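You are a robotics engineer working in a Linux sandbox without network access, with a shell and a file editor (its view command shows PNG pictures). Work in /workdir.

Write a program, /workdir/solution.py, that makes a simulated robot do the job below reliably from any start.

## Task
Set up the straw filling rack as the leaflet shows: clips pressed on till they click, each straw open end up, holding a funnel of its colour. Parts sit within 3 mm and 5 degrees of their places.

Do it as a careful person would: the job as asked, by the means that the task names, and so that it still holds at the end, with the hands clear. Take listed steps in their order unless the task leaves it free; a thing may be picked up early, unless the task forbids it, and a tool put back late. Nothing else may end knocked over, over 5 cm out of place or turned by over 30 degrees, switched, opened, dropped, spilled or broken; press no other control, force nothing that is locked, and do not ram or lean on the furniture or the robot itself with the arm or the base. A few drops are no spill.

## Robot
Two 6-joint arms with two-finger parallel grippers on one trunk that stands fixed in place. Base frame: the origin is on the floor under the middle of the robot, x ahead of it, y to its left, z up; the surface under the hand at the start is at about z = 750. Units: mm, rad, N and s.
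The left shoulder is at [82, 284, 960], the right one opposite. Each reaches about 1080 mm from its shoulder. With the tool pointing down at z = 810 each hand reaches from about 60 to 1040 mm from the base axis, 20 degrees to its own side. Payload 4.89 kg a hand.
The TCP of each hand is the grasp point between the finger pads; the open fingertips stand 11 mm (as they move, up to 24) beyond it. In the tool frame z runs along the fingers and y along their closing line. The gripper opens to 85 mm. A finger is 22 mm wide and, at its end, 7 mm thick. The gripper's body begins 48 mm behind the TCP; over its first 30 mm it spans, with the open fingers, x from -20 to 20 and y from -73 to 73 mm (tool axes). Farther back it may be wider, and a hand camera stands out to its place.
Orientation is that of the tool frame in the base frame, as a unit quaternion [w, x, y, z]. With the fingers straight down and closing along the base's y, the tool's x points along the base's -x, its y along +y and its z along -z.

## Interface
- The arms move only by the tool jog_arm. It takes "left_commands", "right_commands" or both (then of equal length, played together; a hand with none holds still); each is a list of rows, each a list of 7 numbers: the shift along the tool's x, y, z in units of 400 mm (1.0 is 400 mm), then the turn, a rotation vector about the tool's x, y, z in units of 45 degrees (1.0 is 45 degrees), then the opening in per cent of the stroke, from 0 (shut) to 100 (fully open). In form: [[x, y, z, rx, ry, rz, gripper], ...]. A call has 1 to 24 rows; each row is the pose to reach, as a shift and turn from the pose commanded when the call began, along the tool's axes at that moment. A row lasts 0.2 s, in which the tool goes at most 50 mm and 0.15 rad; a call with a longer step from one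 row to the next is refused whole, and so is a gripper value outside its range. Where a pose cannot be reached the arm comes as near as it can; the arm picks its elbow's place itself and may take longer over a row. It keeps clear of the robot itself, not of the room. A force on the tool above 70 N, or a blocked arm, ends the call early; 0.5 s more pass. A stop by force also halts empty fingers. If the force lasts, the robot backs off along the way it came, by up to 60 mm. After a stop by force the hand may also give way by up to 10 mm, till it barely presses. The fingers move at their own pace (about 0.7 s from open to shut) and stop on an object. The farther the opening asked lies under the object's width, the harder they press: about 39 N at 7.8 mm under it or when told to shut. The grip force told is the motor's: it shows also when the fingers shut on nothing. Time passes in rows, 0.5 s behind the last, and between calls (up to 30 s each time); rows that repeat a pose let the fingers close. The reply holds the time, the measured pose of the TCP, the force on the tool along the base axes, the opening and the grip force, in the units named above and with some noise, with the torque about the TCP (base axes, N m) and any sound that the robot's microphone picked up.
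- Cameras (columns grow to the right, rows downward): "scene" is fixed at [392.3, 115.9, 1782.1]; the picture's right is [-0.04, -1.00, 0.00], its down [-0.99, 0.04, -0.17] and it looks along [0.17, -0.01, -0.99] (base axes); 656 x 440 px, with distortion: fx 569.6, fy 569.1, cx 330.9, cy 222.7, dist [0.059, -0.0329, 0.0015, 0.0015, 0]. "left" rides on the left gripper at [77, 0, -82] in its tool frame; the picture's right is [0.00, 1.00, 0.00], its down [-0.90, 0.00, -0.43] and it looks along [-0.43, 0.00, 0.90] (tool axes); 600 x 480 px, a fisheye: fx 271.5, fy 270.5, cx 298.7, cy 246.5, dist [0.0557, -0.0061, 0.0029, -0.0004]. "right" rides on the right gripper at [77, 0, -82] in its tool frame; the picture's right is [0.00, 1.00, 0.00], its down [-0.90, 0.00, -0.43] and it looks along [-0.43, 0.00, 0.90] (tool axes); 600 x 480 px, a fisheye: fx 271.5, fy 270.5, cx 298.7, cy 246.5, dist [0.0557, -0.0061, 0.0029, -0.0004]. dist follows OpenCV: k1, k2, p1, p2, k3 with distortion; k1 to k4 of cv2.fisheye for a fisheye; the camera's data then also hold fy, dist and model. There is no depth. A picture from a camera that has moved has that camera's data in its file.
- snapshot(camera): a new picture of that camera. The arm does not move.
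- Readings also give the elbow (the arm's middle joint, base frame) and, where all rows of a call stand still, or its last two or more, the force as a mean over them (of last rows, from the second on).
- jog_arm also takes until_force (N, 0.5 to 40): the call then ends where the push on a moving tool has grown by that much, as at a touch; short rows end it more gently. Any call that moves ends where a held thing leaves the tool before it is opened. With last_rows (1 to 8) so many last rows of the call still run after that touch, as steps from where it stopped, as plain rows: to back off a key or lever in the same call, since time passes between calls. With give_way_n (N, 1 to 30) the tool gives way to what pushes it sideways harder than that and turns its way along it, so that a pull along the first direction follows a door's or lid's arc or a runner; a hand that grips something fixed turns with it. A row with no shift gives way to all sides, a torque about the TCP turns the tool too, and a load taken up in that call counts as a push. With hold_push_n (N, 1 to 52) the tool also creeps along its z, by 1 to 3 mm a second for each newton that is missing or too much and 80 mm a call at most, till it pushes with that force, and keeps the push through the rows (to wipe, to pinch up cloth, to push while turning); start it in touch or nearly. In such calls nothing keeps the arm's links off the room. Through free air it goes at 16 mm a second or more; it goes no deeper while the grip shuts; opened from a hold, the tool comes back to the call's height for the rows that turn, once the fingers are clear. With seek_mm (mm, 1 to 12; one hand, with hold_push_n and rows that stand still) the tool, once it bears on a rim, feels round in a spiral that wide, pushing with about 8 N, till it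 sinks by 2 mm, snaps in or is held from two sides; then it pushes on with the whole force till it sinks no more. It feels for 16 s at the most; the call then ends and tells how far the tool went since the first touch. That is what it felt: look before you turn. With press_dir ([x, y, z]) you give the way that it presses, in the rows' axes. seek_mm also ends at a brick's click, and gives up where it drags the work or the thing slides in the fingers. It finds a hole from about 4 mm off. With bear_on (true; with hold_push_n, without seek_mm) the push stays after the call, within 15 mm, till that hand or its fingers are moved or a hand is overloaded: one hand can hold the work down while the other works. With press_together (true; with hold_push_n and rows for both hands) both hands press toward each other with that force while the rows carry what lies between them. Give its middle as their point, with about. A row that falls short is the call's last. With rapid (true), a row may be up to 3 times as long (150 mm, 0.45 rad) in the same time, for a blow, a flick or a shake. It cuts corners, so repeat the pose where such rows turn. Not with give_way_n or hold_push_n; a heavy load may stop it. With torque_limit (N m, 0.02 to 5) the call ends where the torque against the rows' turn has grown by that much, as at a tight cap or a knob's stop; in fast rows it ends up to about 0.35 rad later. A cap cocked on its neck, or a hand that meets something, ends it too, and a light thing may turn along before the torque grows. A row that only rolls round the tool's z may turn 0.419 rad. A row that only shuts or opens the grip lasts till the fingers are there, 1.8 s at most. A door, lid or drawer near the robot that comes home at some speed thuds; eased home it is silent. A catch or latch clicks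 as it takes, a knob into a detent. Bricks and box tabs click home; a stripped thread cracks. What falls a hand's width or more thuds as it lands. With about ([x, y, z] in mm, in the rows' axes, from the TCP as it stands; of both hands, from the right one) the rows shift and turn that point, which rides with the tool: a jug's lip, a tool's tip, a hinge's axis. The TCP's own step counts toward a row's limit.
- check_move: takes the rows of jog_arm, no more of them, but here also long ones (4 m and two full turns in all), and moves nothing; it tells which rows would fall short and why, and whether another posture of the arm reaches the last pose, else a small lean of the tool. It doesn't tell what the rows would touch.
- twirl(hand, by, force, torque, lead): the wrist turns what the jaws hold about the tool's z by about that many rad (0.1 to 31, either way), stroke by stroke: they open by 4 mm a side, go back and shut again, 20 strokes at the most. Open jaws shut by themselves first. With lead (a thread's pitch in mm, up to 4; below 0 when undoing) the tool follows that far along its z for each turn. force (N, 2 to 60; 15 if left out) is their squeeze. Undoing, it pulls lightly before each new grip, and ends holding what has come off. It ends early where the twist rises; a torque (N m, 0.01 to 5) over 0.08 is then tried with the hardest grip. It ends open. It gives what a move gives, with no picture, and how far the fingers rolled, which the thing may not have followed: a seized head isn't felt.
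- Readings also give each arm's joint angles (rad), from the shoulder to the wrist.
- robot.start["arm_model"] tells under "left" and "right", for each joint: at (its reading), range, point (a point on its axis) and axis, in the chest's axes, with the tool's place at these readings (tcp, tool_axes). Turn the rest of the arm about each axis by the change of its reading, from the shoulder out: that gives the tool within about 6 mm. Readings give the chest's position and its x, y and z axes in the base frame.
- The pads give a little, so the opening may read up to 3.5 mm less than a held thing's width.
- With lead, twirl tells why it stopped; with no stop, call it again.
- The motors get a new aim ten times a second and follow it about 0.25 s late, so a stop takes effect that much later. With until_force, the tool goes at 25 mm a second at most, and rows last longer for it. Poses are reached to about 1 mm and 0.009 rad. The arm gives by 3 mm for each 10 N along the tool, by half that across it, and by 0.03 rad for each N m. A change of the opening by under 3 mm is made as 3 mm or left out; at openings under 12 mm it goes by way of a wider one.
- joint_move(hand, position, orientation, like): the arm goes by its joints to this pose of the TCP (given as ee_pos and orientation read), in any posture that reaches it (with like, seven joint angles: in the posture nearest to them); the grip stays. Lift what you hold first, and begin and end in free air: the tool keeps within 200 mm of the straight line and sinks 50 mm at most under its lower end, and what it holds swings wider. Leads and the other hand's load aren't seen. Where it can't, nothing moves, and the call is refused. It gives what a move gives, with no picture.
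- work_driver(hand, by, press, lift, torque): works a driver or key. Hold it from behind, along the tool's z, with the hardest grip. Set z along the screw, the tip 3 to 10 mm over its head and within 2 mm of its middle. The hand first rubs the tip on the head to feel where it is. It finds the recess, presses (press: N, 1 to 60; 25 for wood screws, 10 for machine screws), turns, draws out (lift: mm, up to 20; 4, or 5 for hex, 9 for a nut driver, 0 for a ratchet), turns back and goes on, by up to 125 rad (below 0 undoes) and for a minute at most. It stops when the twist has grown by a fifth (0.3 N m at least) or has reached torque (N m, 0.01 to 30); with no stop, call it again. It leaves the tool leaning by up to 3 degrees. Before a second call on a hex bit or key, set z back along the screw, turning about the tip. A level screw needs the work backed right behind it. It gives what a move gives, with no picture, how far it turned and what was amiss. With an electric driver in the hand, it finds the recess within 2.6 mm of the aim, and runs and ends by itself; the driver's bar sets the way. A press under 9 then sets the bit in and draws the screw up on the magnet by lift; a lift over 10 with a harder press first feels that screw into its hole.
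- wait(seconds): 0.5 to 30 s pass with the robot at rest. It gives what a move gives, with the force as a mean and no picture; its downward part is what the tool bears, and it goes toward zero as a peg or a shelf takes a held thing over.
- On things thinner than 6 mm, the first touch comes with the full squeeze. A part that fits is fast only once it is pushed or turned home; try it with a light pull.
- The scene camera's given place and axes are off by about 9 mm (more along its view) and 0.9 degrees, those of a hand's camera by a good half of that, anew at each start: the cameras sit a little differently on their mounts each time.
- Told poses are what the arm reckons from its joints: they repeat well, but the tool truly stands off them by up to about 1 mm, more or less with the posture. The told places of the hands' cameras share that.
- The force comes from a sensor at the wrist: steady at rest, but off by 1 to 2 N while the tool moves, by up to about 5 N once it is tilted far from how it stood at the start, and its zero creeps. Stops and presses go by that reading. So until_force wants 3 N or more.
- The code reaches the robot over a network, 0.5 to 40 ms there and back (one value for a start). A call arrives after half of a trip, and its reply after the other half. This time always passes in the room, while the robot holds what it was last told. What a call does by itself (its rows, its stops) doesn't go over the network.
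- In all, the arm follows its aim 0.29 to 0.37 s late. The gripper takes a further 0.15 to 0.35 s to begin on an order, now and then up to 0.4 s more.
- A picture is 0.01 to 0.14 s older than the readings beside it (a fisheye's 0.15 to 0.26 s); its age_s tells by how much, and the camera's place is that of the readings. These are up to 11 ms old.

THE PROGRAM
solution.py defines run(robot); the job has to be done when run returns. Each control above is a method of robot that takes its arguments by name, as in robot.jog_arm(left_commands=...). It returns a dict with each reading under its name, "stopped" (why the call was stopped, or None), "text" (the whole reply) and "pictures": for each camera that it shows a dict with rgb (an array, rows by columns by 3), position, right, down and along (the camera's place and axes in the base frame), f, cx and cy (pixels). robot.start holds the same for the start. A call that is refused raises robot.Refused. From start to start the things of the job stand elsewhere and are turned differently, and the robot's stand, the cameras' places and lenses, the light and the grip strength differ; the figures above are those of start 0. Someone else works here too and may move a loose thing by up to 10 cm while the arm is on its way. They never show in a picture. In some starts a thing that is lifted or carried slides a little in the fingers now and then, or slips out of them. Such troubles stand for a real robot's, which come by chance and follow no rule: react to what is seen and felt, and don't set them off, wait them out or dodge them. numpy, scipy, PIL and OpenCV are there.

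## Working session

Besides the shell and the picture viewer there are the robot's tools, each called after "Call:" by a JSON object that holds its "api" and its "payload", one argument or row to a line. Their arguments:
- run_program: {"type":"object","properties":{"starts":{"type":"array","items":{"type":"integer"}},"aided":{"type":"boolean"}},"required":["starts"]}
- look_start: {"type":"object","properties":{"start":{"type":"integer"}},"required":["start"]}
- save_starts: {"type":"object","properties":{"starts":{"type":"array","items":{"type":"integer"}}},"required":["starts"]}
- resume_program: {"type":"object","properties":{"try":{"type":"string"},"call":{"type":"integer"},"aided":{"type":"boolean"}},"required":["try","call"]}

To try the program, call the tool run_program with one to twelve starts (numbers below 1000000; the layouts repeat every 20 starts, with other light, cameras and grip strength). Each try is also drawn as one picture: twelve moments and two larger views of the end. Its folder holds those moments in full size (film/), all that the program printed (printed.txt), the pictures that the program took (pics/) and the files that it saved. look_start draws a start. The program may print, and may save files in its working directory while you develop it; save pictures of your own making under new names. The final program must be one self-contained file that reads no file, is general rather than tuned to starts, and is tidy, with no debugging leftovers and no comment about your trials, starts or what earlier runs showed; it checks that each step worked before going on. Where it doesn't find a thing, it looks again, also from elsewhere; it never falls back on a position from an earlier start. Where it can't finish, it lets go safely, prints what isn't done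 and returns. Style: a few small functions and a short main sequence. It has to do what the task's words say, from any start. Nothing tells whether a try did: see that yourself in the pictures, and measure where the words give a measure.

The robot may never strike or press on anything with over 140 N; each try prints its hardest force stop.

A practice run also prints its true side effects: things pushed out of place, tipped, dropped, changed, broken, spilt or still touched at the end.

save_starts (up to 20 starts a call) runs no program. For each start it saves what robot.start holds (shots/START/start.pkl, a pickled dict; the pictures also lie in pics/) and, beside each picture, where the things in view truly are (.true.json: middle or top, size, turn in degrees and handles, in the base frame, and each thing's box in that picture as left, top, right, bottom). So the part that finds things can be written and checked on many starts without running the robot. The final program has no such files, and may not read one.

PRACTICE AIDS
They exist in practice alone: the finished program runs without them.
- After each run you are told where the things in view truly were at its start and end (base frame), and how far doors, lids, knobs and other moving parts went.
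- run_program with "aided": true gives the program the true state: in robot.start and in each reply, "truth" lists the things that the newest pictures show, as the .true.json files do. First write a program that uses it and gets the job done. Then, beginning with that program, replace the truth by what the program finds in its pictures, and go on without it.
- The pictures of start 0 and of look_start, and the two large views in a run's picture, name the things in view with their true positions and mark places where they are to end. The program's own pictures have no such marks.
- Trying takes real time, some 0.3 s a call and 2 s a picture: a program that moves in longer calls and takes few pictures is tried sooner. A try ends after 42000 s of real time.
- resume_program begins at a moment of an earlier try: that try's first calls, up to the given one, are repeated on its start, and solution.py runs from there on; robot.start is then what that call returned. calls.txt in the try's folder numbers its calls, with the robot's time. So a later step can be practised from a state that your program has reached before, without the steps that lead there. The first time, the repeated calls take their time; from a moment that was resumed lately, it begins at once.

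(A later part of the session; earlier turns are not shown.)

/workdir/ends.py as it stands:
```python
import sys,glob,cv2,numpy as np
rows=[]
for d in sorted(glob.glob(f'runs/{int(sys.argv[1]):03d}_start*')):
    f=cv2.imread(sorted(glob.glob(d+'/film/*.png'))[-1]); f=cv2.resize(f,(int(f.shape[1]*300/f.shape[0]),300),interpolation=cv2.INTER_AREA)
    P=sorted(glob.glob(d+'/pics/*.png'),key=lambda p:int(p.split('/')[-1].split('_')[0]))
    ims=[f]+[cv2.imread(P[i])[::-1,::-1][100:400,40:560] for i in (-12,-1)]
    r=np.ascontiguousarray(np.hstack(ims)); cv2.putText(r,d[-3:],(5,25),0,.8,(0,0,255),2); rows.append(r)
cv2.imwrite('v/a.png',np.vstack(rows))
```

View /workdir/v/a.png

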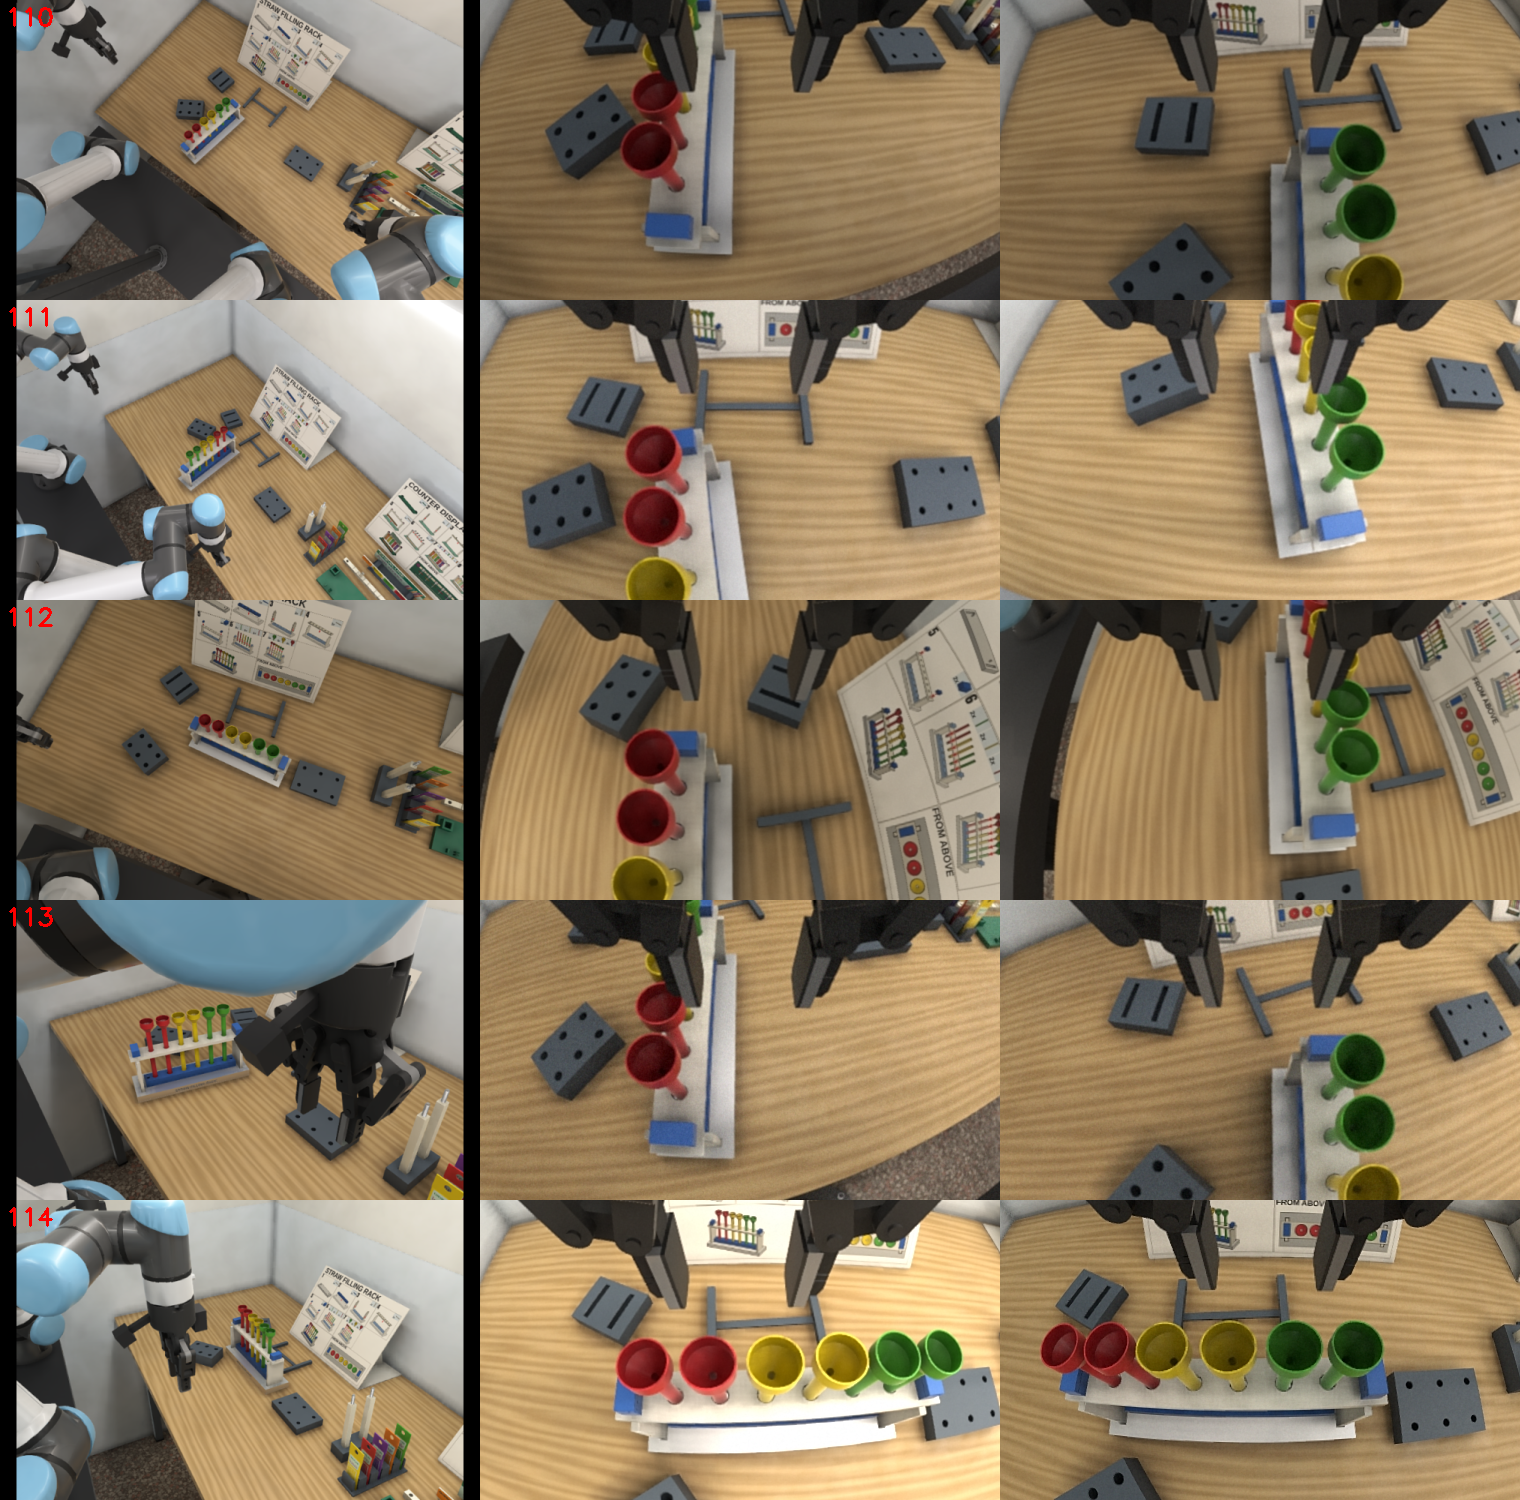

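```bash
cd /workdir && cat src/e_job.py
```

```text
# ---------------------------------------------------------------- planning

@dataclass
class Plan:
    """Which arm takes a part by what grip, and the part's poses as it is taken and put."""
    cost: float
    arm: Arm = None
    width: float = None
    grip: np.ndarray = None
    start: np.ndarray = None
    goal: np.ndarray = None


@lru_cache(None)
def grips(shape):
    """The ways to hold shape, the plainest first: cost, width and the tool's pose in the part's frame."""
    ways, skin = [], shape.skin[::len(shape.skin) // 700 + 1]
    for lean, (rank, (closing, width, pinches, depths)) in product(sorted(range(-168, 181, 12), key=abs), enumerate(shape.grips)):
        pointing, solids = -Y if closing is Z else -Z, gripper(width + 7)
        pad = list(product(np.linspace(-8.5, 8.5, 9), [width / 2 - 0.4], fingertip(width) - np.arange(2.5, 30)))
        for (order, pinch), depth in product(enumerate(pinches), depths):
            grip = (frame(np.c_[np.cross(closing, pointing), closing, pointing], pinch)
                    @ turn(y=lean) @ shift(z=depth - fingertip(width)))
            bites = min(solid.distance(apply(grip, pad)).min() for solid in shape.solids) < 0
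            if bites and min(solid.distance(apply(inv(grip), skin)).min() for solid in solids) > 3:
                hidden = 2 * ramp(-apply(inv(grip), shape.feet)[:, 0].max(), 5, 45)
                ways.append((1.5 * rank + 0.3 * order + (depths[0] - depth) / 3 + hidden, width, grip))
    return ways


def spun(shape, pose, cost=0.0):
    """The poses that leave a part of this shape the same, each with that cost."""
    return [(cost, pose @ spin) for spin in shape.spins]


def way_back(arm, tool, body, obstacles):
    """The gap and the direction in which the hand leaves tool: along the fingers or, if that is tight, upward."""
    ways = -tool[:3, 2], unit(UP - tool[2, 1] * tool[:3, 1])
    gaps = [min(clearance(arm, shift(*back * way + up * UP) @ tool, body, obstacles)
                for back, up in ((22, 0), (45, 0), (45, 30), (45, 70))) for way in ways]
    return max(zip(gaps, ways), key=lambda pair: min(pair[0], 10))


def best_pose(arm, options, grip, width, rise, obstacles, limit=np.inf, margin=3.0):
    """Of the (cost, pose) options for a part, the one where the hand has it easiest, if that costs less than limit."""
    tools = np.array([pose for _, pose in options]) @ grip
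    tilts, body = np.arccos(np.clip(-tools[:, 2, 2], -1, 1)), gripper_points(round(width + FINGER_ROOM))
    costs = np.array([cost for cost, _ in options]) + tilts + tilts ** 2 + 3 * abs(tools[:, 2, 1])
    lowest = tools[:, 2, 3] + (tools[:, 2, :3] @ np.r_[body, gripper_points(round(width))].T).min(1)
    costs[(tilts > 1.55 - 0.05 * margin) | (lowest < TABLE + margin / 2)] = np.inf
    best = np.inf, None
    for i in np.argsort(costs):
        if costs[i] >= min(best[0], limit):
            break
        postures = [Posture(arm, pose) for pose in (tools[i], shift(z=rise) @ tools[i], tools[i] @ shift(z=-45))]
        cost = costs[i] + abs(postures[0].roll) / 500 + ramp(postures[1].spare, 200, 0) ** 2 / 2
        if all(posture.possible for posture in postures) and cost < min(best[0], limit):
            lifted = [shift(z=up) @ tools[i] for up in range(0, rise if options[i][1][2, 2] > 0.9 else 1, 30)]
            gap = min(way_back(arm, tools[i], body, obstacles)[0], *(clearance(arm, pose, body, obstacles) for pose in lifted))
            cost += 3 * ramp(gap, 20, 2) ** 2
            if gap > margin and cost < min(best[0], limit):
                best = cost, options[i][1]
    return best


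def choose(bench, part, goals, obstacles, limit=np.inf, whim=0):
    """The best plan for bringing part to one of the (cost, pose) goals; with whim, others get their turn."""
    shape, best = part.shape, Plan(limit)
    starts = spun(shape, shift(z=max(0, TABLE - apply(part.pose, shape.corners)[:, 2].min())) @ part.pose)
    for (cost, width, grip), arm in product(grips(shape), bench.arms):
        cost += whim * RANDOM.random()
        taking, start = best_pose(arm, starts, grip, width, shape.travel + 30, obstacles, best.cost - cost)
        if taking < np.inf:
            putting, goal = best_pose(arm, goals, grip, width, shape.travel + 25, obstacles, best.cost - cost - taking)
            if putting < np.inf:
                best = Plan(cost + taking + putting, arm, width, grip, start, goal)
    return best


# ---------------------------------------------------------------- picking

def inspect(bench, part):
    """Looks at part from four sides, to see which way round it lies."""
    axis = min(part.pose[:3, :3].T, key=lambda v: abs(v[2]))
    arm, yaw = bench.arm_for(part.middle), np.degrees(np.arctan2(axis[1], axis[0])) % 90
    views = [view for a, aside in product((yaw, yaw - 90), (115, 200))
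             for view in bench.study(arm, hand_pose(part.middle, a), [part.middle], aside)]
    if measure(part, views, bench.parts) < 0.35:
        raise Mishap(f"the {part} is not where it was")
    part.pose = max((part.pose @ flip for flip in part.shape.flips),
                    key=lambda pose: mark_contrast(replace(part, pose=pose), views, bench.rack))
    measure(part, views, bench.parts)


def pick(bench, part, plan):
    """Measures the part from close by, grips it and lifts it."""
    arm, part.pose = plan.arm, plan.start
    views = bench.study(arm, part.pose @ plan.grip, [apply(part.pose @ plan.grip, 15 * Z)])
    if measure(part, views, bench.parts) < 0.4:
        raise Mishap(f"the {part} is not where it was")
    arm.set_opening(plan.width + FINGER_ROOM)
    _, back = way_back(arm, part.pose @ plan.grip, arm.body(), bench.obstacles(part))
    bench.travel(arm, arm.within_reach(shift(*45 * back) @ part.pose @ plan.grip))
    views.append(arm.look())
    measure(part, views, bench.parts)
    in_sight = len(visible_edges(part, views[-1], bench.parts)[0]) > 30
    if in_sight and fit(part, views[-1:], (0.2, 0.2, 0.05, 0.01, 0.01, 0.2), bench.parts) < 0.35:
        raise Mishap(f"the {part} has been moved")
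    tool = part.pose @ plan.grip
    arm.move(shift(*28 * back) @ tool)
    if all(arm.creep(arm.line(arm.aim, tool, 2.5)) and norm(arm.pose[:3, 3] - tool[:3, 3]) > 3 for _ in range(2)):
        raise Mishap(f"the fingers met something on the way to the {part}")
    arm.set_opening(plan.width - (2.5 if part.shape.round else 8))
    if arm.squeeze < 9:
        arm.set_opening(arm.asked - 3.2)
    if arm.squeeze < 4 or abs(arm.opening - plan.width) > 4.5:
        raise Mishap(f"the fingers missed the {part}")
    arm.held = part
    arm.hold = arm.gripped = between_pads(inv(arm.pose) @ part.pose, plan.grip)
    arm.move(*[shift(*move) @ arm.aim for move in bench.way_out(part)], step=8)


def between_pads(hold, grip):
    """The part's pose in the tool's frame once the pads have centred it and laid it flat."""
    error = hold @ grip
    return shift(error[0, 3], 0, error[2, 3]) @ turn(y=rotvec(error)[1]) @ inv(grip)


def measure_hold(arm, doubt=0):
    """Sees how the part sits in the fingers; tells whether it has slid, which doubt makes likelier."""
    part, view, pivot, gripped = arm.held, arm.look(), arm.pose @ shift(z=15), arm.pose @ arm.gripped

    def slid(sunk, swung):
        trial = replace(part, pose=shift(z=-sunk) @ pivot @ turn(y=swung) @ inv(pivot) @ gripped)
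        fit(trial, [view], (0.4, 0.3, 1.2, 0.3, 3, 0.3), pivot=pivot, reaches=WIDE_SEARCH)
        change = inv(pivot) @ trial.pose @ inv(gripped) @ pivot
        return crosswise_share(trial, view) - 0.02 * (norm(change[:3, 3]) + norm(rotvec(change))), trial.pose

    part.pose = gripped
    fit(part, [view], (0.4, 0.3, 0.5, 0.15, 0.3, 0.2), pivot=pivot)
    arm.hold, unmoved = inv(arm.pose) @ part.pose, crosswise_share(part, view)
    if unmoved < 0.4 + 0.03 * doubt:
        share, pose = max((slid(*start) for start in product((0, 5, 10), (0, -6, 6))), key=lambda pair: pair[0])
        if share > unmoved + 0.22:
            arm.hold = arm.gripped = inv(arm.pose) @ pose
            return True
    return False


def random_push(part, obstacles):
    """A stroke of the closed fingertips against part: its merit, the hand's first pose and the part's shift."""
    sizes, corners = np.ptp(part.shape.corners, axis=0), apply(part.pose, part.shape.corners)
    heading = RANDOM.choice(np.arange(0, 360, 90 if sizes.max() > 100 else 5))          # a long part would swerve
    way = (turn(z=heading) @ level(0 * Z, part.pose[:3, sizes.argmax()]))[:3, 0]
    length, aside, yaw, *lean = RANDOM.uniform((30, -6, -180, -0.7, -0.7), (190, 6, 180, 0.7, 0.7))
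    behind = part.middle + aside * np.cross(UP, way) + (((corners - part.middle) @ way).min() - 28) * way
    first = hand_pose(behind, yaw, np.r_[lean, -1]) @ shift(z=-fingertip(0))
    first = shift(z=max(TABLE, corners[:, 2].min()) + 3 - apply(first, gripper_points(0))[:, 2].min()) @ first
    room = obstacles.query(apply(part.pose, part.shape.grips[0][2]) + length * way)[0].max()
    return min(room, 45) - 0.1 * length - abs(aside) - 10 * norm(lean), first, length * way


def push_clear(bench, part):
    """Pushes a part that cannot be gripped out into the open."""
    arm, obstacles = bench.arm_for(part.middle), bench.obstacles(part)
    core = apply(part.pose, RANDOM.permutation(filled(part.shape.solids, 3, far=-3))[:150])
    for _, first, move in sorted((random_push(part, obstacles) for _ in range(6000)), key=lambda push: -push[0]):
        steps = *np.linspace(60 * UP, 10 * UP, 6), *np.linspace(0 * Z, move + 15 * unit(move), 12)
        stroke = [shift(*step) @ first for step in steps]
        if (all(Posture(arm, pose).possible and clearance(arm, pose, gripper_points(0), obstacles) > 2.5 for pose in stroke)
                and min(obstacles.query(core + step)[0].min() for step in np.linspace(move / 9, move, 9)) > 1.5):
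            bench.travel(arm, stroke[0])
            arm.set_opening(0)
            arm.creep(arm.line(stroke[0], first, 3) + arm.line(first, stroke[-1], 3), force=6)
            return draw_back(arm, obstacles)
    raise Mishap(f"the fingers cannot get at the {part}")


def fetch(bench, step, whim):
    """Picks up a part for step; gives the arm that holds it."""
    parts = [p for p in bench.loose if p.shape is step.shape and p.colour == step.colour]
    if not parts:
        raise Mishap(f"no {step} is in sight")
    seats = spun(step.shape, bench.seat(step)[0])
    part = min(parts, key=lambda p: (not bench.on_rack(p), choose(bench, p, seats, bench.obstacles(p), whim=whim).cost))
    bench.sought = part
    if len(part.shape.flips) > 1 and not (part.shape is STRAW and part.stands):
        inspect(bench, part)
    plan = choose(bench, part, seats, bench.obstacles(part), whim=whim)
    if plan.arm:
        measure_seat(bench, plan.arm, step, plan.goal @ plan.grip)
        pick(bench, part, plan)
        return plan.arm
    places = [(cost + whim * RANDOM.random(), pose) for cost, pose in resting_places(bench, step, part)]
    plan = choose(bench, part, places, bench.obstacles(part), whim=whim)
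    if not plan.arm and not whim:
        raise Mishap(f"there seems to be no way to grip the {part}")
    if not plan.arm:
        push_clear(bench, part)
        raise Mishap(f"the {part} had to be pushed into the open")
    pick(bench, part, plan)
    measure_hold(plan.arm)
    set_down(bench, plan.arm, places)
    raise Mishap(f"the {part} had to be laid down for a better grip")


# ---------------------------------------------------------------- placing

# Where to try when a part catches: mm along the pads and across them.
FEELING = np.array([(0, 0), (1, 0.4), (-1, -0.4), (-0.4, 1), (0.4, -1), (2.1, 0), (-2.1, 0), (0.8, 1.7), (-0.8, -1.7),
                    (1.6, -1.3), (-1.6, 1.3), (3.2, 0), (-3.2, 0), (4.4, 0), (-4.4, 0)])


def measure_seat(bench, arm, step, tool):
    """Measures the rack around step's place, with the hand upright but turned like tool; gives the views taken."""
    seat, bearers = bench.seat(step)
    views = bench.study(arm, swing(tool[:3, 2], -UP) @ tool, apply(seat, step.shape.feet + Z * step.shape.travel))
    if not bench.track_base(views):
        raise Mishap("the rack is not where it was")
    for part in bearers:
        measure_mounted(part, views, bench.rack)
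    return views


def measure_mounted(part, views, rack):
    """Corrects the pose of a part on the rack if the views show it there and no higher; tells whether they do."""
    lean, others = {BAR: 0.1, PLATE: 0.3, FUNNEL: 3}.get(part.shape, 1), [p for p in rack if p is not part]
    trials = [replace(part, pose=shift(z=rise) @ part.pose) for rise in (0, 7, 14)]
    shares = [fit(trial, views, (1, 1, 1, lean, lean, 0.7), others, reaches=(8, 4, 2.5, 1.5)) for trial in trials]
    seen = shares[0] > max(0.45, max(shares) - 0.1)
    if seen:
        part.pose = trials[0].pose
    return seen


def slide_in(arm, shape, seat):
    """Lowers the held part from over its seat, slowly where it may catch; gives the height left."""
    heights = [shape.travel + 3.0]
    while heights[-1] > -12:
        heights.append(heights[-1] - (0.8 if any(-4 < heights[-1] - h < 6 for h in (-9, 0, 14, shape.travel)) else 3.5))
    tools = [seat @ shift(z=h) @ inv(arm.hold) for h in heights]
    arm.settle(tools[0], apply(arm.hold, shape.feet))
    if not arm.creep(tools[1:]):
        arm.move(tools[0], step=8)
        raise Mishap(f"the {arm.held} found nothing to rest on")
    return (inv(seat) @ arm.held.pose)[2, 3]


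def handiest(bench, arm, options):
    """The pose among options in which the held part is best put down."""
    rise, obstacles = arm.held.shape.travel + 12, bench.obstacles(arm.held)
    _, pose = best_pose(arm, options, inv(arm.hold), arm.opening, rise, obstacles, margin=1)
    if pose is None:
        raise Mishap(f"the {arm.held} cannot be put down as it is held")
    return pose


def insert(bench, arm, step):
    """Brings the held part over its place and slides it in, feeling around if it catches."""
    shape = step.shape
    measure_hold(arm)
    seat = handiest(bench, arm, spun(shape, bench.seat(step)[0]))
    bench.travel(arm, arm.within_reach(seat @ shift(z=shape.travel + 35) @ inv(arm.hold)))
    entry, at_entry, misses, catches = 0 * Z, True, 0, []
    for _ in range(len(FEELING) + 3):
        misses = 0 if measure_hold(arm, misses) else misses % len(FEELING)
        closing = arm.hold[1, :3]
        aside = FEELING[misses] @ np.array([np.cross(closing, Z), closing])
        entry, lean = (aside, 0 * Z) if at_entry else (entry, 1.3 * aside)
        aim = (handiest(bench, arm, [(0, seat)]) @ shift(*entry + shape.travel * Z)
               @ swing(Z, lean + shape.travel * Z) @ shift(z=-shape.travel))
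        above = aim @ shift(z=shape.travel + 8) @ inv(arm.hold)
        arm.move(above, step=8)
        height = slide_in(arm, shape, aim)
        if height < 7.5 and arm.pose[2, 3] < max(catches, default=np.inf) - 4:
            return
        catches.append(arm.pose[2, 3])
        at_entry, misses = height > shape.travel - 30, misses + 1
        arm.move(above, step=8)
    raise Mishap(f"the {step} does not go into its place")


def press_home(bench, step):
    """Pushes step's clip down with the closed fingertips till it clicks."""
    top, across = apply(bench.seat(step)[0], Z * CLIP.height), bench.base.pose[:3, 1]
    arm = bench.arm_for(top)
    touch = hand_pose(top + UP * fingertip(0), np.degrees(np.arctan(across[1] / across[0])))
    bench.travel(arm, shift(z=35) @ touch)
    arm.set_opening(0)
    arm.creep(arm.line(arm.aim, shift(z=-2) @ touch, 1.6))
    for force in (15, 25, 35, 44, 52, 52):
        arm.follow([arm.aim] * 10, hold_push_n=force)
        if "snap" in arm.text or "click" in arm.text:
            break
    else:
        print(f"the {step} was pressed hard, but no click was heard")
    arm.follow([shift(z=height) @ arm.aim for height in (5, 10, 20, 35, 50, 50, 50)])
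    arm.set_opening(FULLY_OPEN)


def draw_back(arm, obstacles):
    _, back = way_back(arm, arm.aim, arm.body(), obstacles)
    arm.move(arm.within_reach(shift(*40 * back) @ arm.aim), step=10)


def let_go(bench, arm):
    """Opens the fingers and draws them back."""
    obstacles, arm.held = bench.obstacles(arm.held), None
    if arm.squeeze > 2:
        arm.set_opening(arm.opening + FINGER_ROOM)
    draw_back(arm, obstacles)


def resting_places(bench, step, part):
    """The (cost, pose) options for laying part on a free spot, rated by how easily it is mounted from there."""
    shape, obstacles, options = part.shape, bench.obstacles(part), []
    seats, rests = spun(shape, bench.seat(step)[0]), [*shape.rests, *shape.flips[1:], part.pose]
    for spot, rest, yaw in product(bench.free_spots(part), rests, range(0, 360, 45)):
        pose = turn(z=yaw) @ frame(rest[:3, :3], 0 * Z) @ shift(*-shape.middle)
        pose = shift(*spot - UP * apply(pose, shape.corners)[:, 2].min()) @ pose
        cost = 22 - 14 * min(pose[2, 2], 0.3)
        if pose[2, 2] > -0.5:
            cost = choose(bench, replace(part, pose=pose), seats, obstacles, limit=cost).cost
        may_topple = abs(pose[2, 2]) > 0.5 and shape.height > 40
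        for fall in (0, 8):
            options += spun(shape, shift(z=fall) @ pose, cost + 12 * may_topple + 1.5 * fall)[::6 if shape.round else 1]
    return options


def set_down(bench, arm, places):
    """Lays the held part on the table, at the handiest of these places."""
    tool = handiest(bench, arm, places) @ inv(arm.hold)
    bench.travel(arm, shift(z=35) @ tool)
    arm.creep(arm.line(arm.aim, shift(z=-3) @ tool, 1.2))
    let_go(bench, arm)


def misplacement(bench, step, part):
    """How far part is from its place on the base: mm and degrees."""
    error = inv(bench.base.pose @ shift(step.x, 0, step.z)) @ part.pose
    askew = 0 if step.shape.round else angle(abs(error[:3, 0]), X)
    return norm(apply(error, step.shape.middle) - step.shape.middle), max(angle(error[:3, 2], Z), askew)


def is_seated(bench, step):
    """Looks whether step's part sits in its place; it counts as mounted only then."""
    part = bench.mounted[step] = Part(step.shape, step.colour, bench.seat(step)[0])
    seated, arm = False, bench.arm_for(part.top)
    try:
        seen = measure_mounted(part, measure_seat(bench, arm, step, arm.aim), bench.rack)
        off, askew = misplacement(bench, step, part)
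        seated = seen and off < 3 and askew < 5
    finally:
        if not seated:
            del bench.mounted[step]
    return seated


# ---------------------------------------------------------------- the job

def free_hands(bench, step):
    """Lays down what is held and draws back a hand that is down among the things."""
    for arm in bench.arms:
        if arm.held:
            set_down(bench, arm, resting_places(bench, step, arm.held))
        elif not is_free(arm, arm.pose, arm.body(), bench.obstacles(None)):
            let_go(bench, arm)


def recover(bench, step):
    """Frees the hands and looks at everything anew, step's place too."""
    free_hands(bench, step)
    bench.mounted.pop(step, None)
    near = np.r_[bench.sought.middle[:2] + RANDOM.uniform(-40, 40, 2), TABLE]
    views = bench.overview(jitter=True) + bench.all_round(bench.arm_for(near), near)
    bench.take_stock(views)
    if is_seated(bench, step):
        bench.take_stock(views)


def mount(bench, step, whim):
    """Puts step's part in its place, unless it is there, and checks that it sits right."""
    if step not in bench.mounted:
        arm = fetch(bench, step, whim)
        insert(bench, arm, step)
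        bench.loose.remove(arm.held)
        bench.mounted[step] = arm.held
        let_go(bench, arm)
    if step.shape is CLIP:
        press_home(bench, step)
    if not is_seated(bench, step):
        raise Mishap(f"the {step} does not sit right")


def complete(bench, step):
    """Does step, starting over after each mishap; tells whether it got done."""
    for attempt in range(15):
        try:
            if attempt:
                recover(bench, step)
            mount(bench, step, whim=np.clip(2 * attempt - 2, 0, 8))
            return True
        except Mishap as mishap:
            print(mishap)
    return False


def run(robot):
    bench = Bench(robot)
    last_look = [step for step in LEAFLET if step.shape is FUNNEL]
    try:
        bench.take_stock(bench.calibrate())
        for step in LEAFLET + last_look:
            if not complete(bench, step) and step not in last_look:
                break
        free_hands(bench, step)
        for arm in bench.arms:
            bench.travel(arm, arm.home)
    except Mishap as mishap:
        print(mishap)
    missing = [str(step) for step in LEAFLET if step not in bench.mounted]
    print("Not in place: " + ", ".join(missing) if missing else "The rack is set up.")
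```

Call:
{"api": "run_program", "payload": {
  "starts": [115,116,117,118,119]
}}

```text
start 115: the program ran to its end; ended at 2242 s after 1008 calls; force stops 0; side effects: none; picture: runs/029_start115/film.png
truly, at the start (base frame, mm): filling rack base middle [645.0, 138.0, 767.0], turned -86.0 degrees; well bar middle [729.0, 172.0, 759.0], turned -93.0 degrees; guide plate middle [850.0, 129.0, 768.0], turned -92.0 degrees; white upright middle [828.0, 435.0, 820.0], turned -66.0 degrees; white upright middle [849.0, 389.0, 820.0], turned -66.0 degrees; red straw middle [682.0, 385.0, 832.0], turned -73.0 degrees; red funnel middle [552.0, -161.0, 772.0], turned -178.0 degrees; red straw middle [628.0, 410.0, 832.0], turned -73.0 degrees; red funnel middle [850.0, -152.0, 772.0], turned 33.0 degrees; yellow straw middle [651.0, 334.0, 832.0], turned -73.0 degrees; yellow funnel middle [540.0, -14.0, 772.0], turned -149.0 degrees; yellow straw middle [670.0, 423.0, 832.0], turned -73.0 degrees; yellow funnel middle [942.0, -264.0, 772.0], turned -45.0 degrees; green straw middle [640.0, 372.0, 832.0], turned -73.0 degrees; green funnel middle [693.0, -142.0, 761.0], turned 147.0 degrees; green straw middle [693.0, 346.0, 832.0], turned -73.0 degrees
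truly, at the end (base frame, mm): filling rack base middle [645.0, 138.0, 767.0], turned -86.0 degrees; well bar middle [645.0, 138.0, 781.0], turned -86.0 degrees; guide plate middle [645.0, 138.0, 866.0], turned -86.0 degrees; white upright middle [635.0, 270.0, 819.0], turned 95.0 degrees; white upright middle [655.0, 6.0, 819.0], turned 94.0 degrees; red straw middle [640.0, 195.0, 851.0], turned -172.0 degrees; red funnel middle [637.0, 233.0, 930.0], turned 170.0 degrees; red straw middle [638.0, 233.0, 851.0], turned -144.0 degrees; red funnel middle [641.0, 195.0, 930.0], turned 166.0 degrees; yellow straw middle [647.0, 119.0, 851.0], turned -91.0 degrees; yellow funnel middle [643.0, 157.0, 930.0], turned 160.0 degrees; yellow straw middle [643.0, 157.0, 851.0], turned 167.0 degrees; yellow funnel middle [647.0, 119.0, 930.0], turned 50.0 degrees; green straw middle [652.0, 44.0, 851.0], turned 6.0 degrees; green funnel middle [653.0, 44.0, 930.0], turned 26.0 degrees; green straw middle [649.0, 81.0, 851.0], turned -108.0 degrees
the blue clip does not go into its place
The rack is set up.

start 116: the program ran to its end; ended at 1858 s after 852 calls; force stops 0; side effects: none; picture: runs/029_start116/film.png
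truly, at the start (base frame, mm): filling rack base middle [490.0, 129.0, 767.0], turned -18.0 degrees; well bar middle [683.0, 76.0, 773.0], turned -90.0 degrees; guide plate middle [761.0, 76.0, 768.0], turned -90.0 degrees; white upright middle [710.0, 321.0, 820.0], turned -89.0 degrees; white upright middle [711.0, 271.0, 820.0], turned -89.0 degrees; red straw middle [566.0, 341.0, 832.0], turned -121.0 degrees; red funnel middle [404.0, -45.0, 772.0], turned -62.0 degrees; red straw middle [549.0, 398.0, 832.0], turned -121.0 degrees; red funnel middle [678.0, -89.0, 772.0], turned 42.0 degrees; yellow straw middle [508.0, 330.0, 832.0], turned -121.0 degrees; yellow funnel middle [533.0, -88.0, 772.0], turned 42.0 degrees; yellow straw middle [587.0, 376.0, 832.0], turned -121.0 degrees; yellow funnel middle [707.0, -297.0, 772.0], turned 69.0 degrees; green straw middle [528.0, 364.0, 832.0], turned -121.0 degrees; green funnel middle [487.0, -190.0, 772.0], turned 120.0 degrees; green straw middle [546.0, 307.0, 832.0], turned -121.0 degrees
truly, at the end (base frame, mm): filling rack base middle [490.0, 129.0, 767.0], turned -18.0 degrees; well bar middle [490.0, 128.0, 781.0], turned -18.0 degrees; guide plate middle [490.0, 128.0, 866.0], turned -18.0 degrees; white upright middle [364.0, 170.0, 819.0], turned 162.0 degrees; white upright middle [615.0, 88.0, 819.0], turned -18.0 degrees; red straw middle [436.0, 146.0, 851.0], turned 164.0 degrees; red funnel middle [399.0, 158.0, 930.0], turned -38.0 degrees; red straw middle [399.0, 158.0, 851.0], turned -155.0 degrees; red funnel middle [436.0, 147.0, 930.0], turned 55.0 degrees; yellow straw middle [508.0, 122.0, 851.0], turned -114.0 degrees; yellow funnel middle [471.0, 134.0, 930.0], turned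 59.0 degrees; yellow straw middle [472.0, 134.0, 851.0], turned 177.0 degrees; yellow funnel middle [508.0, 122.0, 930.0], turned 33.0 degrees; green straw middle [544.0, 110.0, 851.0], turned 145.0 degrees; green funnel middle [544.0, 110.0, 930.0], turned 140.0 degrees; green straw middle [580.0, 99.0, 851.0], turned -62.0 degrees
the blue clip slipped out of the fingers
The rack is set up.

start 117: the program ran to its end; ended at 1669 s after 809 calls; force stops 0; side effects: none; picture: runs/029_start117/film.png
truly, at the start (base frame, mm): filling rack base middle [604.0, 15.0, 767.0], turned -41.0 degrees; well bar middle [830.0, 14.0, 773.0], turned -81.0 degrees; guide plate middle [892.0, 67.0, 768.0], turned -71.0 degrees; white upright middle [907.0, 319.0, 820.0], turned -109.0 degrees; white upright middle [890.0, 272.0, 820.0], turned -109.0 degrees; red straw middle [720.0, 314.0, 832.0], turned -85.0 degrees; red funnel middle [645.0, -167.0, 772.0], turned 17.0 degrees; red straw middle [673.0, 350.0, 832.0], turned -85.0 degrees; red funnel middle [894.0, -359.0, 772.0], turned -140.0 degrees; yellow straw middle [679.0, 270.0, 832.0], turned -85.0 degrees; yellow funnel middle [905.0, -225.0, 772.0], turned 103.0 degrees; yellow straw middle [717.0, 354.0, 832.0], turned -85.0 degrees; yellow funnel middle [802.0, -358.0, 772.0], turned -146.0 degrees; green straw middle [676.0, 310.0, 832.0], turned -85.0 degrees; green funnel middle [891.0, -148.0, 772.0], turned 91.0 degrees; green straw middle [723.0, 274.0, 832.0], turned -85.0 degrees
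truly, at the end (base frame, mm): filling rack base middle [604.0, 15.0, 767.0], turned -41.0 degrees; well bar middle [604.0, 15.0, 781.0], turned 138.0 degrees; guide plate middle [605.0, 15.0, 866.0], turned -41.0 degrees; white upright middle [505.0, 103.0, 819.0], turned 139.0 degrees; white upright middle [703.0, -72.0, 819.0], turned 139.0 degrees; red straw middle [562.0, 53.0, 851.0], turned 173.0 degrees; red funnel middle [533.0, 78.0, 930.0], turned 2.0 degrees; red straw middle [533.0, 78.0, 851.0], turned 178.0 degrees; red funnel middle [561.0, 53.0, 930.0], turned -20.0 degrees; yellow straw middle [619.0, 2.0, 851.0], turned -15.0 degrees; yellow funnel middle [618.0, 2.0, 930.0], turned 61.0 degrees; yellow straw middle [591.0, 28.0, 851.0], turned -111.0 degrees; yellow funnel middle [590.0, 28.0, 930.0], turned -109.0 degrees; green straw middle [676.0, -48.0, 851.0], turned -51.0 degrees; green funnel middle [676.0, -48.0, 930.0], turned 47.0 degrees; green straw middle [648.0, -23.0, 851.0], turned -74.0 degrees
The rack is set up.

start 118: the program ran to its end; ended at 1843 s after 830 calls; force stops 0; side effects: none; picture: runs/029_start118/film.png
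truly, at the start (base frame, mm): filling rack base middle [625.0, -3.0, 767.0], turned -91.0 degrees; well bar middle [778.0, -32.0, 773.0], turned -91.0 degrees; guide plate middle [834.0, 48.0, 768.0], turned -89.0 degrees; white upright middle [780.0, 295.0, 820.0], turned -75.0 degrees; white upright middle [792.0, 247.0, 820.0], turned -75.0 degrees; red straw middle [538.0, 299.0, 832.0], turned -118.0 degrees; red funnel middle [564.0, -264.0, 772.0], turned -169.0 degrees; red straw middle [518.0, 355.0, 832.0], turned -118.0 degrees; red funnel middle [517.0, -134.0, 772.0], turned 108.0 degrees; yellow straw middle [480.0, 285.0, 832.0], turned -118.0 degrees; yellow funnel middle [802.0, -234.0, 772.0], turned -2.0 degrees; yellow straw middle [557.0, 335.0, 832.0], turned -118.0 degrees; yellow funnel middle [624.0, -414.0, 772.0], turned -92.0 degrees; green straw middle [499.0, 320.0, 832.0], turned -118.0 degrees; green funnel middle [741.0, -190.0, 772.0], turned 104.0 degrees; green straw middle [519.0, 264.0, 832.0], turned -118.0 degrees
truly, at the end (base frame, mm): filling rack base middle [625.0, -3.0, 767.0], turned -91.0 degrees; well bar middle [624.0, -3.0, 781.0], turned -91.0 degrees; guide plate middle [625.0, -3.0, 866.0], turned -91.0 degrees; white upright middle [622.0, -135.0, 819.0], turned -91.0 degrees; white upright middle [627.0, 129.0, 819.0], turned -91.0 degrees; red straw middle [626.0, 92.0, 851.0], turned -168.0 degrees; red funnel middle [626.0, 54.0, 930.0], turned -80.0 degrees; red straw middle [625.0, 54.0, 851.0], turned 161.0 degrees; red funnel middle [626.0, 92.0, 930.0], turned 83.0 degrees; yellow straw middle [624.0, -22.0, 851.0], turned 92.0 degrees; yellow funnel middle [625.0, 15.0, 930.0], turned 80.0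 degrees; yellow straw middle [625.0, 16.0, 851.0], turned 148.0 degrees; yellow funnel middle [625.0, -21.0, 930.0], turned 13.0 degrees; green straw middle [623.0, -98.0, 851.0], turned 167.0 degrees; green funnel middle [624.0, -60.0, 930.0], turned -172.0 degrees; green straw middle [624.0, -60.0, 851.0], turned -108.0 degrees
the blue clip has been moved
The rack is set up.

start 119: the program ran to its end; ended at 1705 s after 800 calls; force stops 0; side effects: none; picture: runs/029_start119/film.png
truly, at the start (base frame, mm): filling rack base middle [586.0, 70.0, 767.0], turned 78.0 degrees; well bar middle [818.0, 73.0, 773.0], turned -89.0 degrees; guide plate middle [896.0, 75.0, 768.0], turned -89.0 degrees; white upright middle [825.0, 347.0, 820.0], turned -87.0 degrees; white upright middle [827.0, 298.0, 820.0], turned -87.0 degrees; red straw middle [680.0, 378.0, 832.0], turned -57.0 degrees; red funnel middle [944.0, -162.0, 772.0], turned -157.0 degrees; red straw middle [621.0, 388.0, 832.0], turned -57.0 degrees; red funnel middle [777.0, -303.0, 772.0], turned -16.0 degrees; yellow straw middle [664.0, 320.0, 832.0], turned -57.0 degrees; yellow funnel middle [800.0, -206.0, 772.0], turned 1.0 degrees; yellow straw middle [658.0, 411.0, 832.0], turned -57.0 degrees; yellow funnel middle [801.0, -83.0, 772.0], turned 4.0 degrees; green straw middle [643.0, 354.0, 832.0], turned -57.0 degrees; green funnel middle [885.0, -273.0, 772.0], turned -92.0 degrees; green straw middle [701.0, 344.0, 832.0], turned -57.0 degrees
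truly, at the end (base frame, mm): filling rack base middle [586.0, 70.0, 767.0], turned 78.0 degrees; well bar middle [586.0, 70.0, 781.0], turned -102.0 degrees; guide plate middle [586.0, 71.0, 866.0], turned -102.0 degrees; white upright middle [558.0, -59.0, 819.0], turned -102.0 degrees; white upright middle [613.0, 200.0, 819.0], turned 78.0 degrees; red straw middle [597.0, 126.0, 851.0], turned 137.0 degrees; red funnel middle [598.0, 126.0, 930.0], turned -64.0 degrees; red straw middle [606.0, 164.0, 851.0], turned 43.0 degrees; red funnel middle [606.0, 163.0, 930.0], turned 88.0 degrees; yellow straw middle [582.0, 51.0, 851.0], turned 118.0 degrees; yellow funnel middle [582.0, 52.0, 930.0], turned 131.0 degrees; yellow straw middle [589.0, 89.0, 851.0], turned 171.0 degrees; yellow funnel middle [590.0, 88.0, 930.0], turned 36.0 degrees; green straw middle [566.0, -23.0, 851.0], turned -174.0 degrees; green funnel middle [566.0, -23.0, 930.0], turned 23.0 degrees; green straw middle [573.0, 14.0, 851.0], turned -161.0 degrees
The rack is set up.
```

```bash
cd /workdir && md5sum solution.py runs/029_start115/solution.py && python3 ends.py 029 && for d in runs/02[6789]_start*; do echo "$d: $(tr '\n' '|' < $d/printed.txt)"; done
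```

```text
09f847df9a41c619ba4386d9bfa5e9aa  solution.py
09f847df9a41c619ba4386d9bfa5e9aa  runs/029_start115/solution.py
runs/026_start100: The rack is set up.|
runs/026_start101: The rack is set up.|
runs/026_start102: The rack is set up.|
runs/026_start103: The rack is set up.|
runs/026_start109: the fingers missed the blue clip|The rack is set up.|
runs/027_start104: The rack is set up.|
runs/027_start105: the yellow straw slipped out of the fingers|The rack is set up.|
runs/027_start106: The rack is set up.|
runs/027_start107: The rack is set up.|
runs/027_start108: The rack is set up.|
runs/028_start110: The rack is set up.|
runs/028_start111: The rack is set up.|
runs/028_start112: The rack is set up.|
runs/028_start113: The rack is set up.|
runs/028_start114: the blue clip slipped out of the fingers|the blue clip had to be laid down for a better grip|the blue clip is not where it was|The rack is set up.|
runs/029_start115: the blue clip does not go into its place|The rack is set up.|
runs/029_start116: the blue clip slipped out of the fingers|The rack is set up.|
runs/029_start117: The rack is set up.|
runs/029_start118: the blue clip has been moved|The rack is set up.|
runs/029_start119: The rack is set up.|
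```

View /workdir/v/a.png

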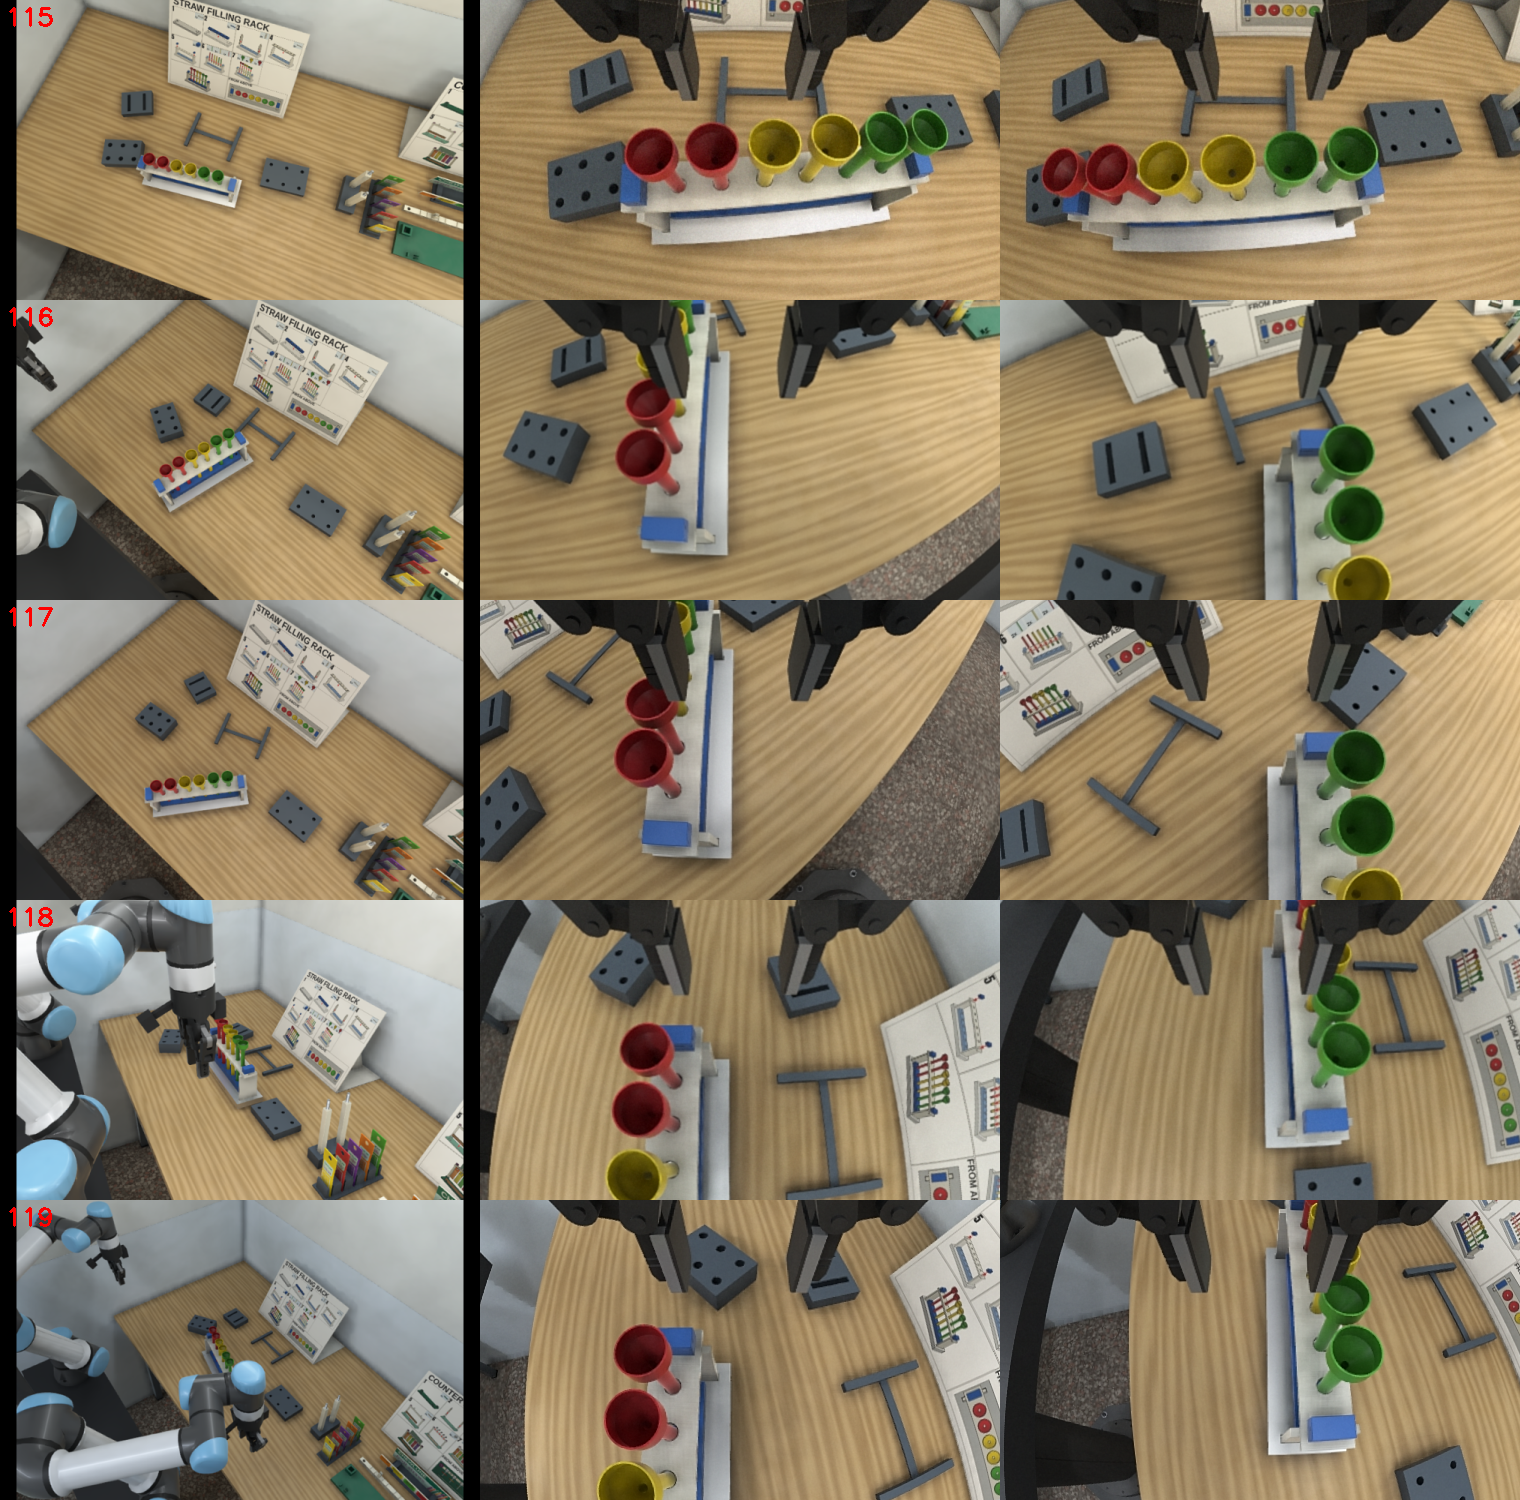

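```bash
cd /workdir && python3 -m py_compile solution.py && echo compiled && grep -nE "^(import|from) " solution.py; echo "--- file access / aids / leftovers:"; grep -nEi "\bopen\(|pickle|imread|imwrite|np\.load|np\.save|truth|debug|TODO|start [0-9]" solution.py; echo "--- prints:"; grep -n "print(" solution.py; md5sum solution.py runs/02[6789]_start*/solution.py | cut -d' ' -f1 | sort | uniq -c
```

```text
compiled
10:from collections import Counter
11:from contextlib import suppress
12:from dataclasses import dataclass, replace
13:from functools import lru_cache
14:from itertools import product
16:import cv2
17:import numpy as np
18:from numpy.linalg import inv, norm
19:from scipy import ndimage
20:from scipy.spatial import cKDTree
21:from scipy.spatial.transform import Rotation
--- file access / aids / leftovers:
--- prints:
1306:        print(f"the {step} was pressed hard, but no click was heard")
1414:            print(mishap)
1430:        print(mishap)
1432:    print("Not in place: " + ", ".join(missing) if missing else "The rack is set up.")
     21 09f847df9a41c619ba4386d9bfa5e9aa
```

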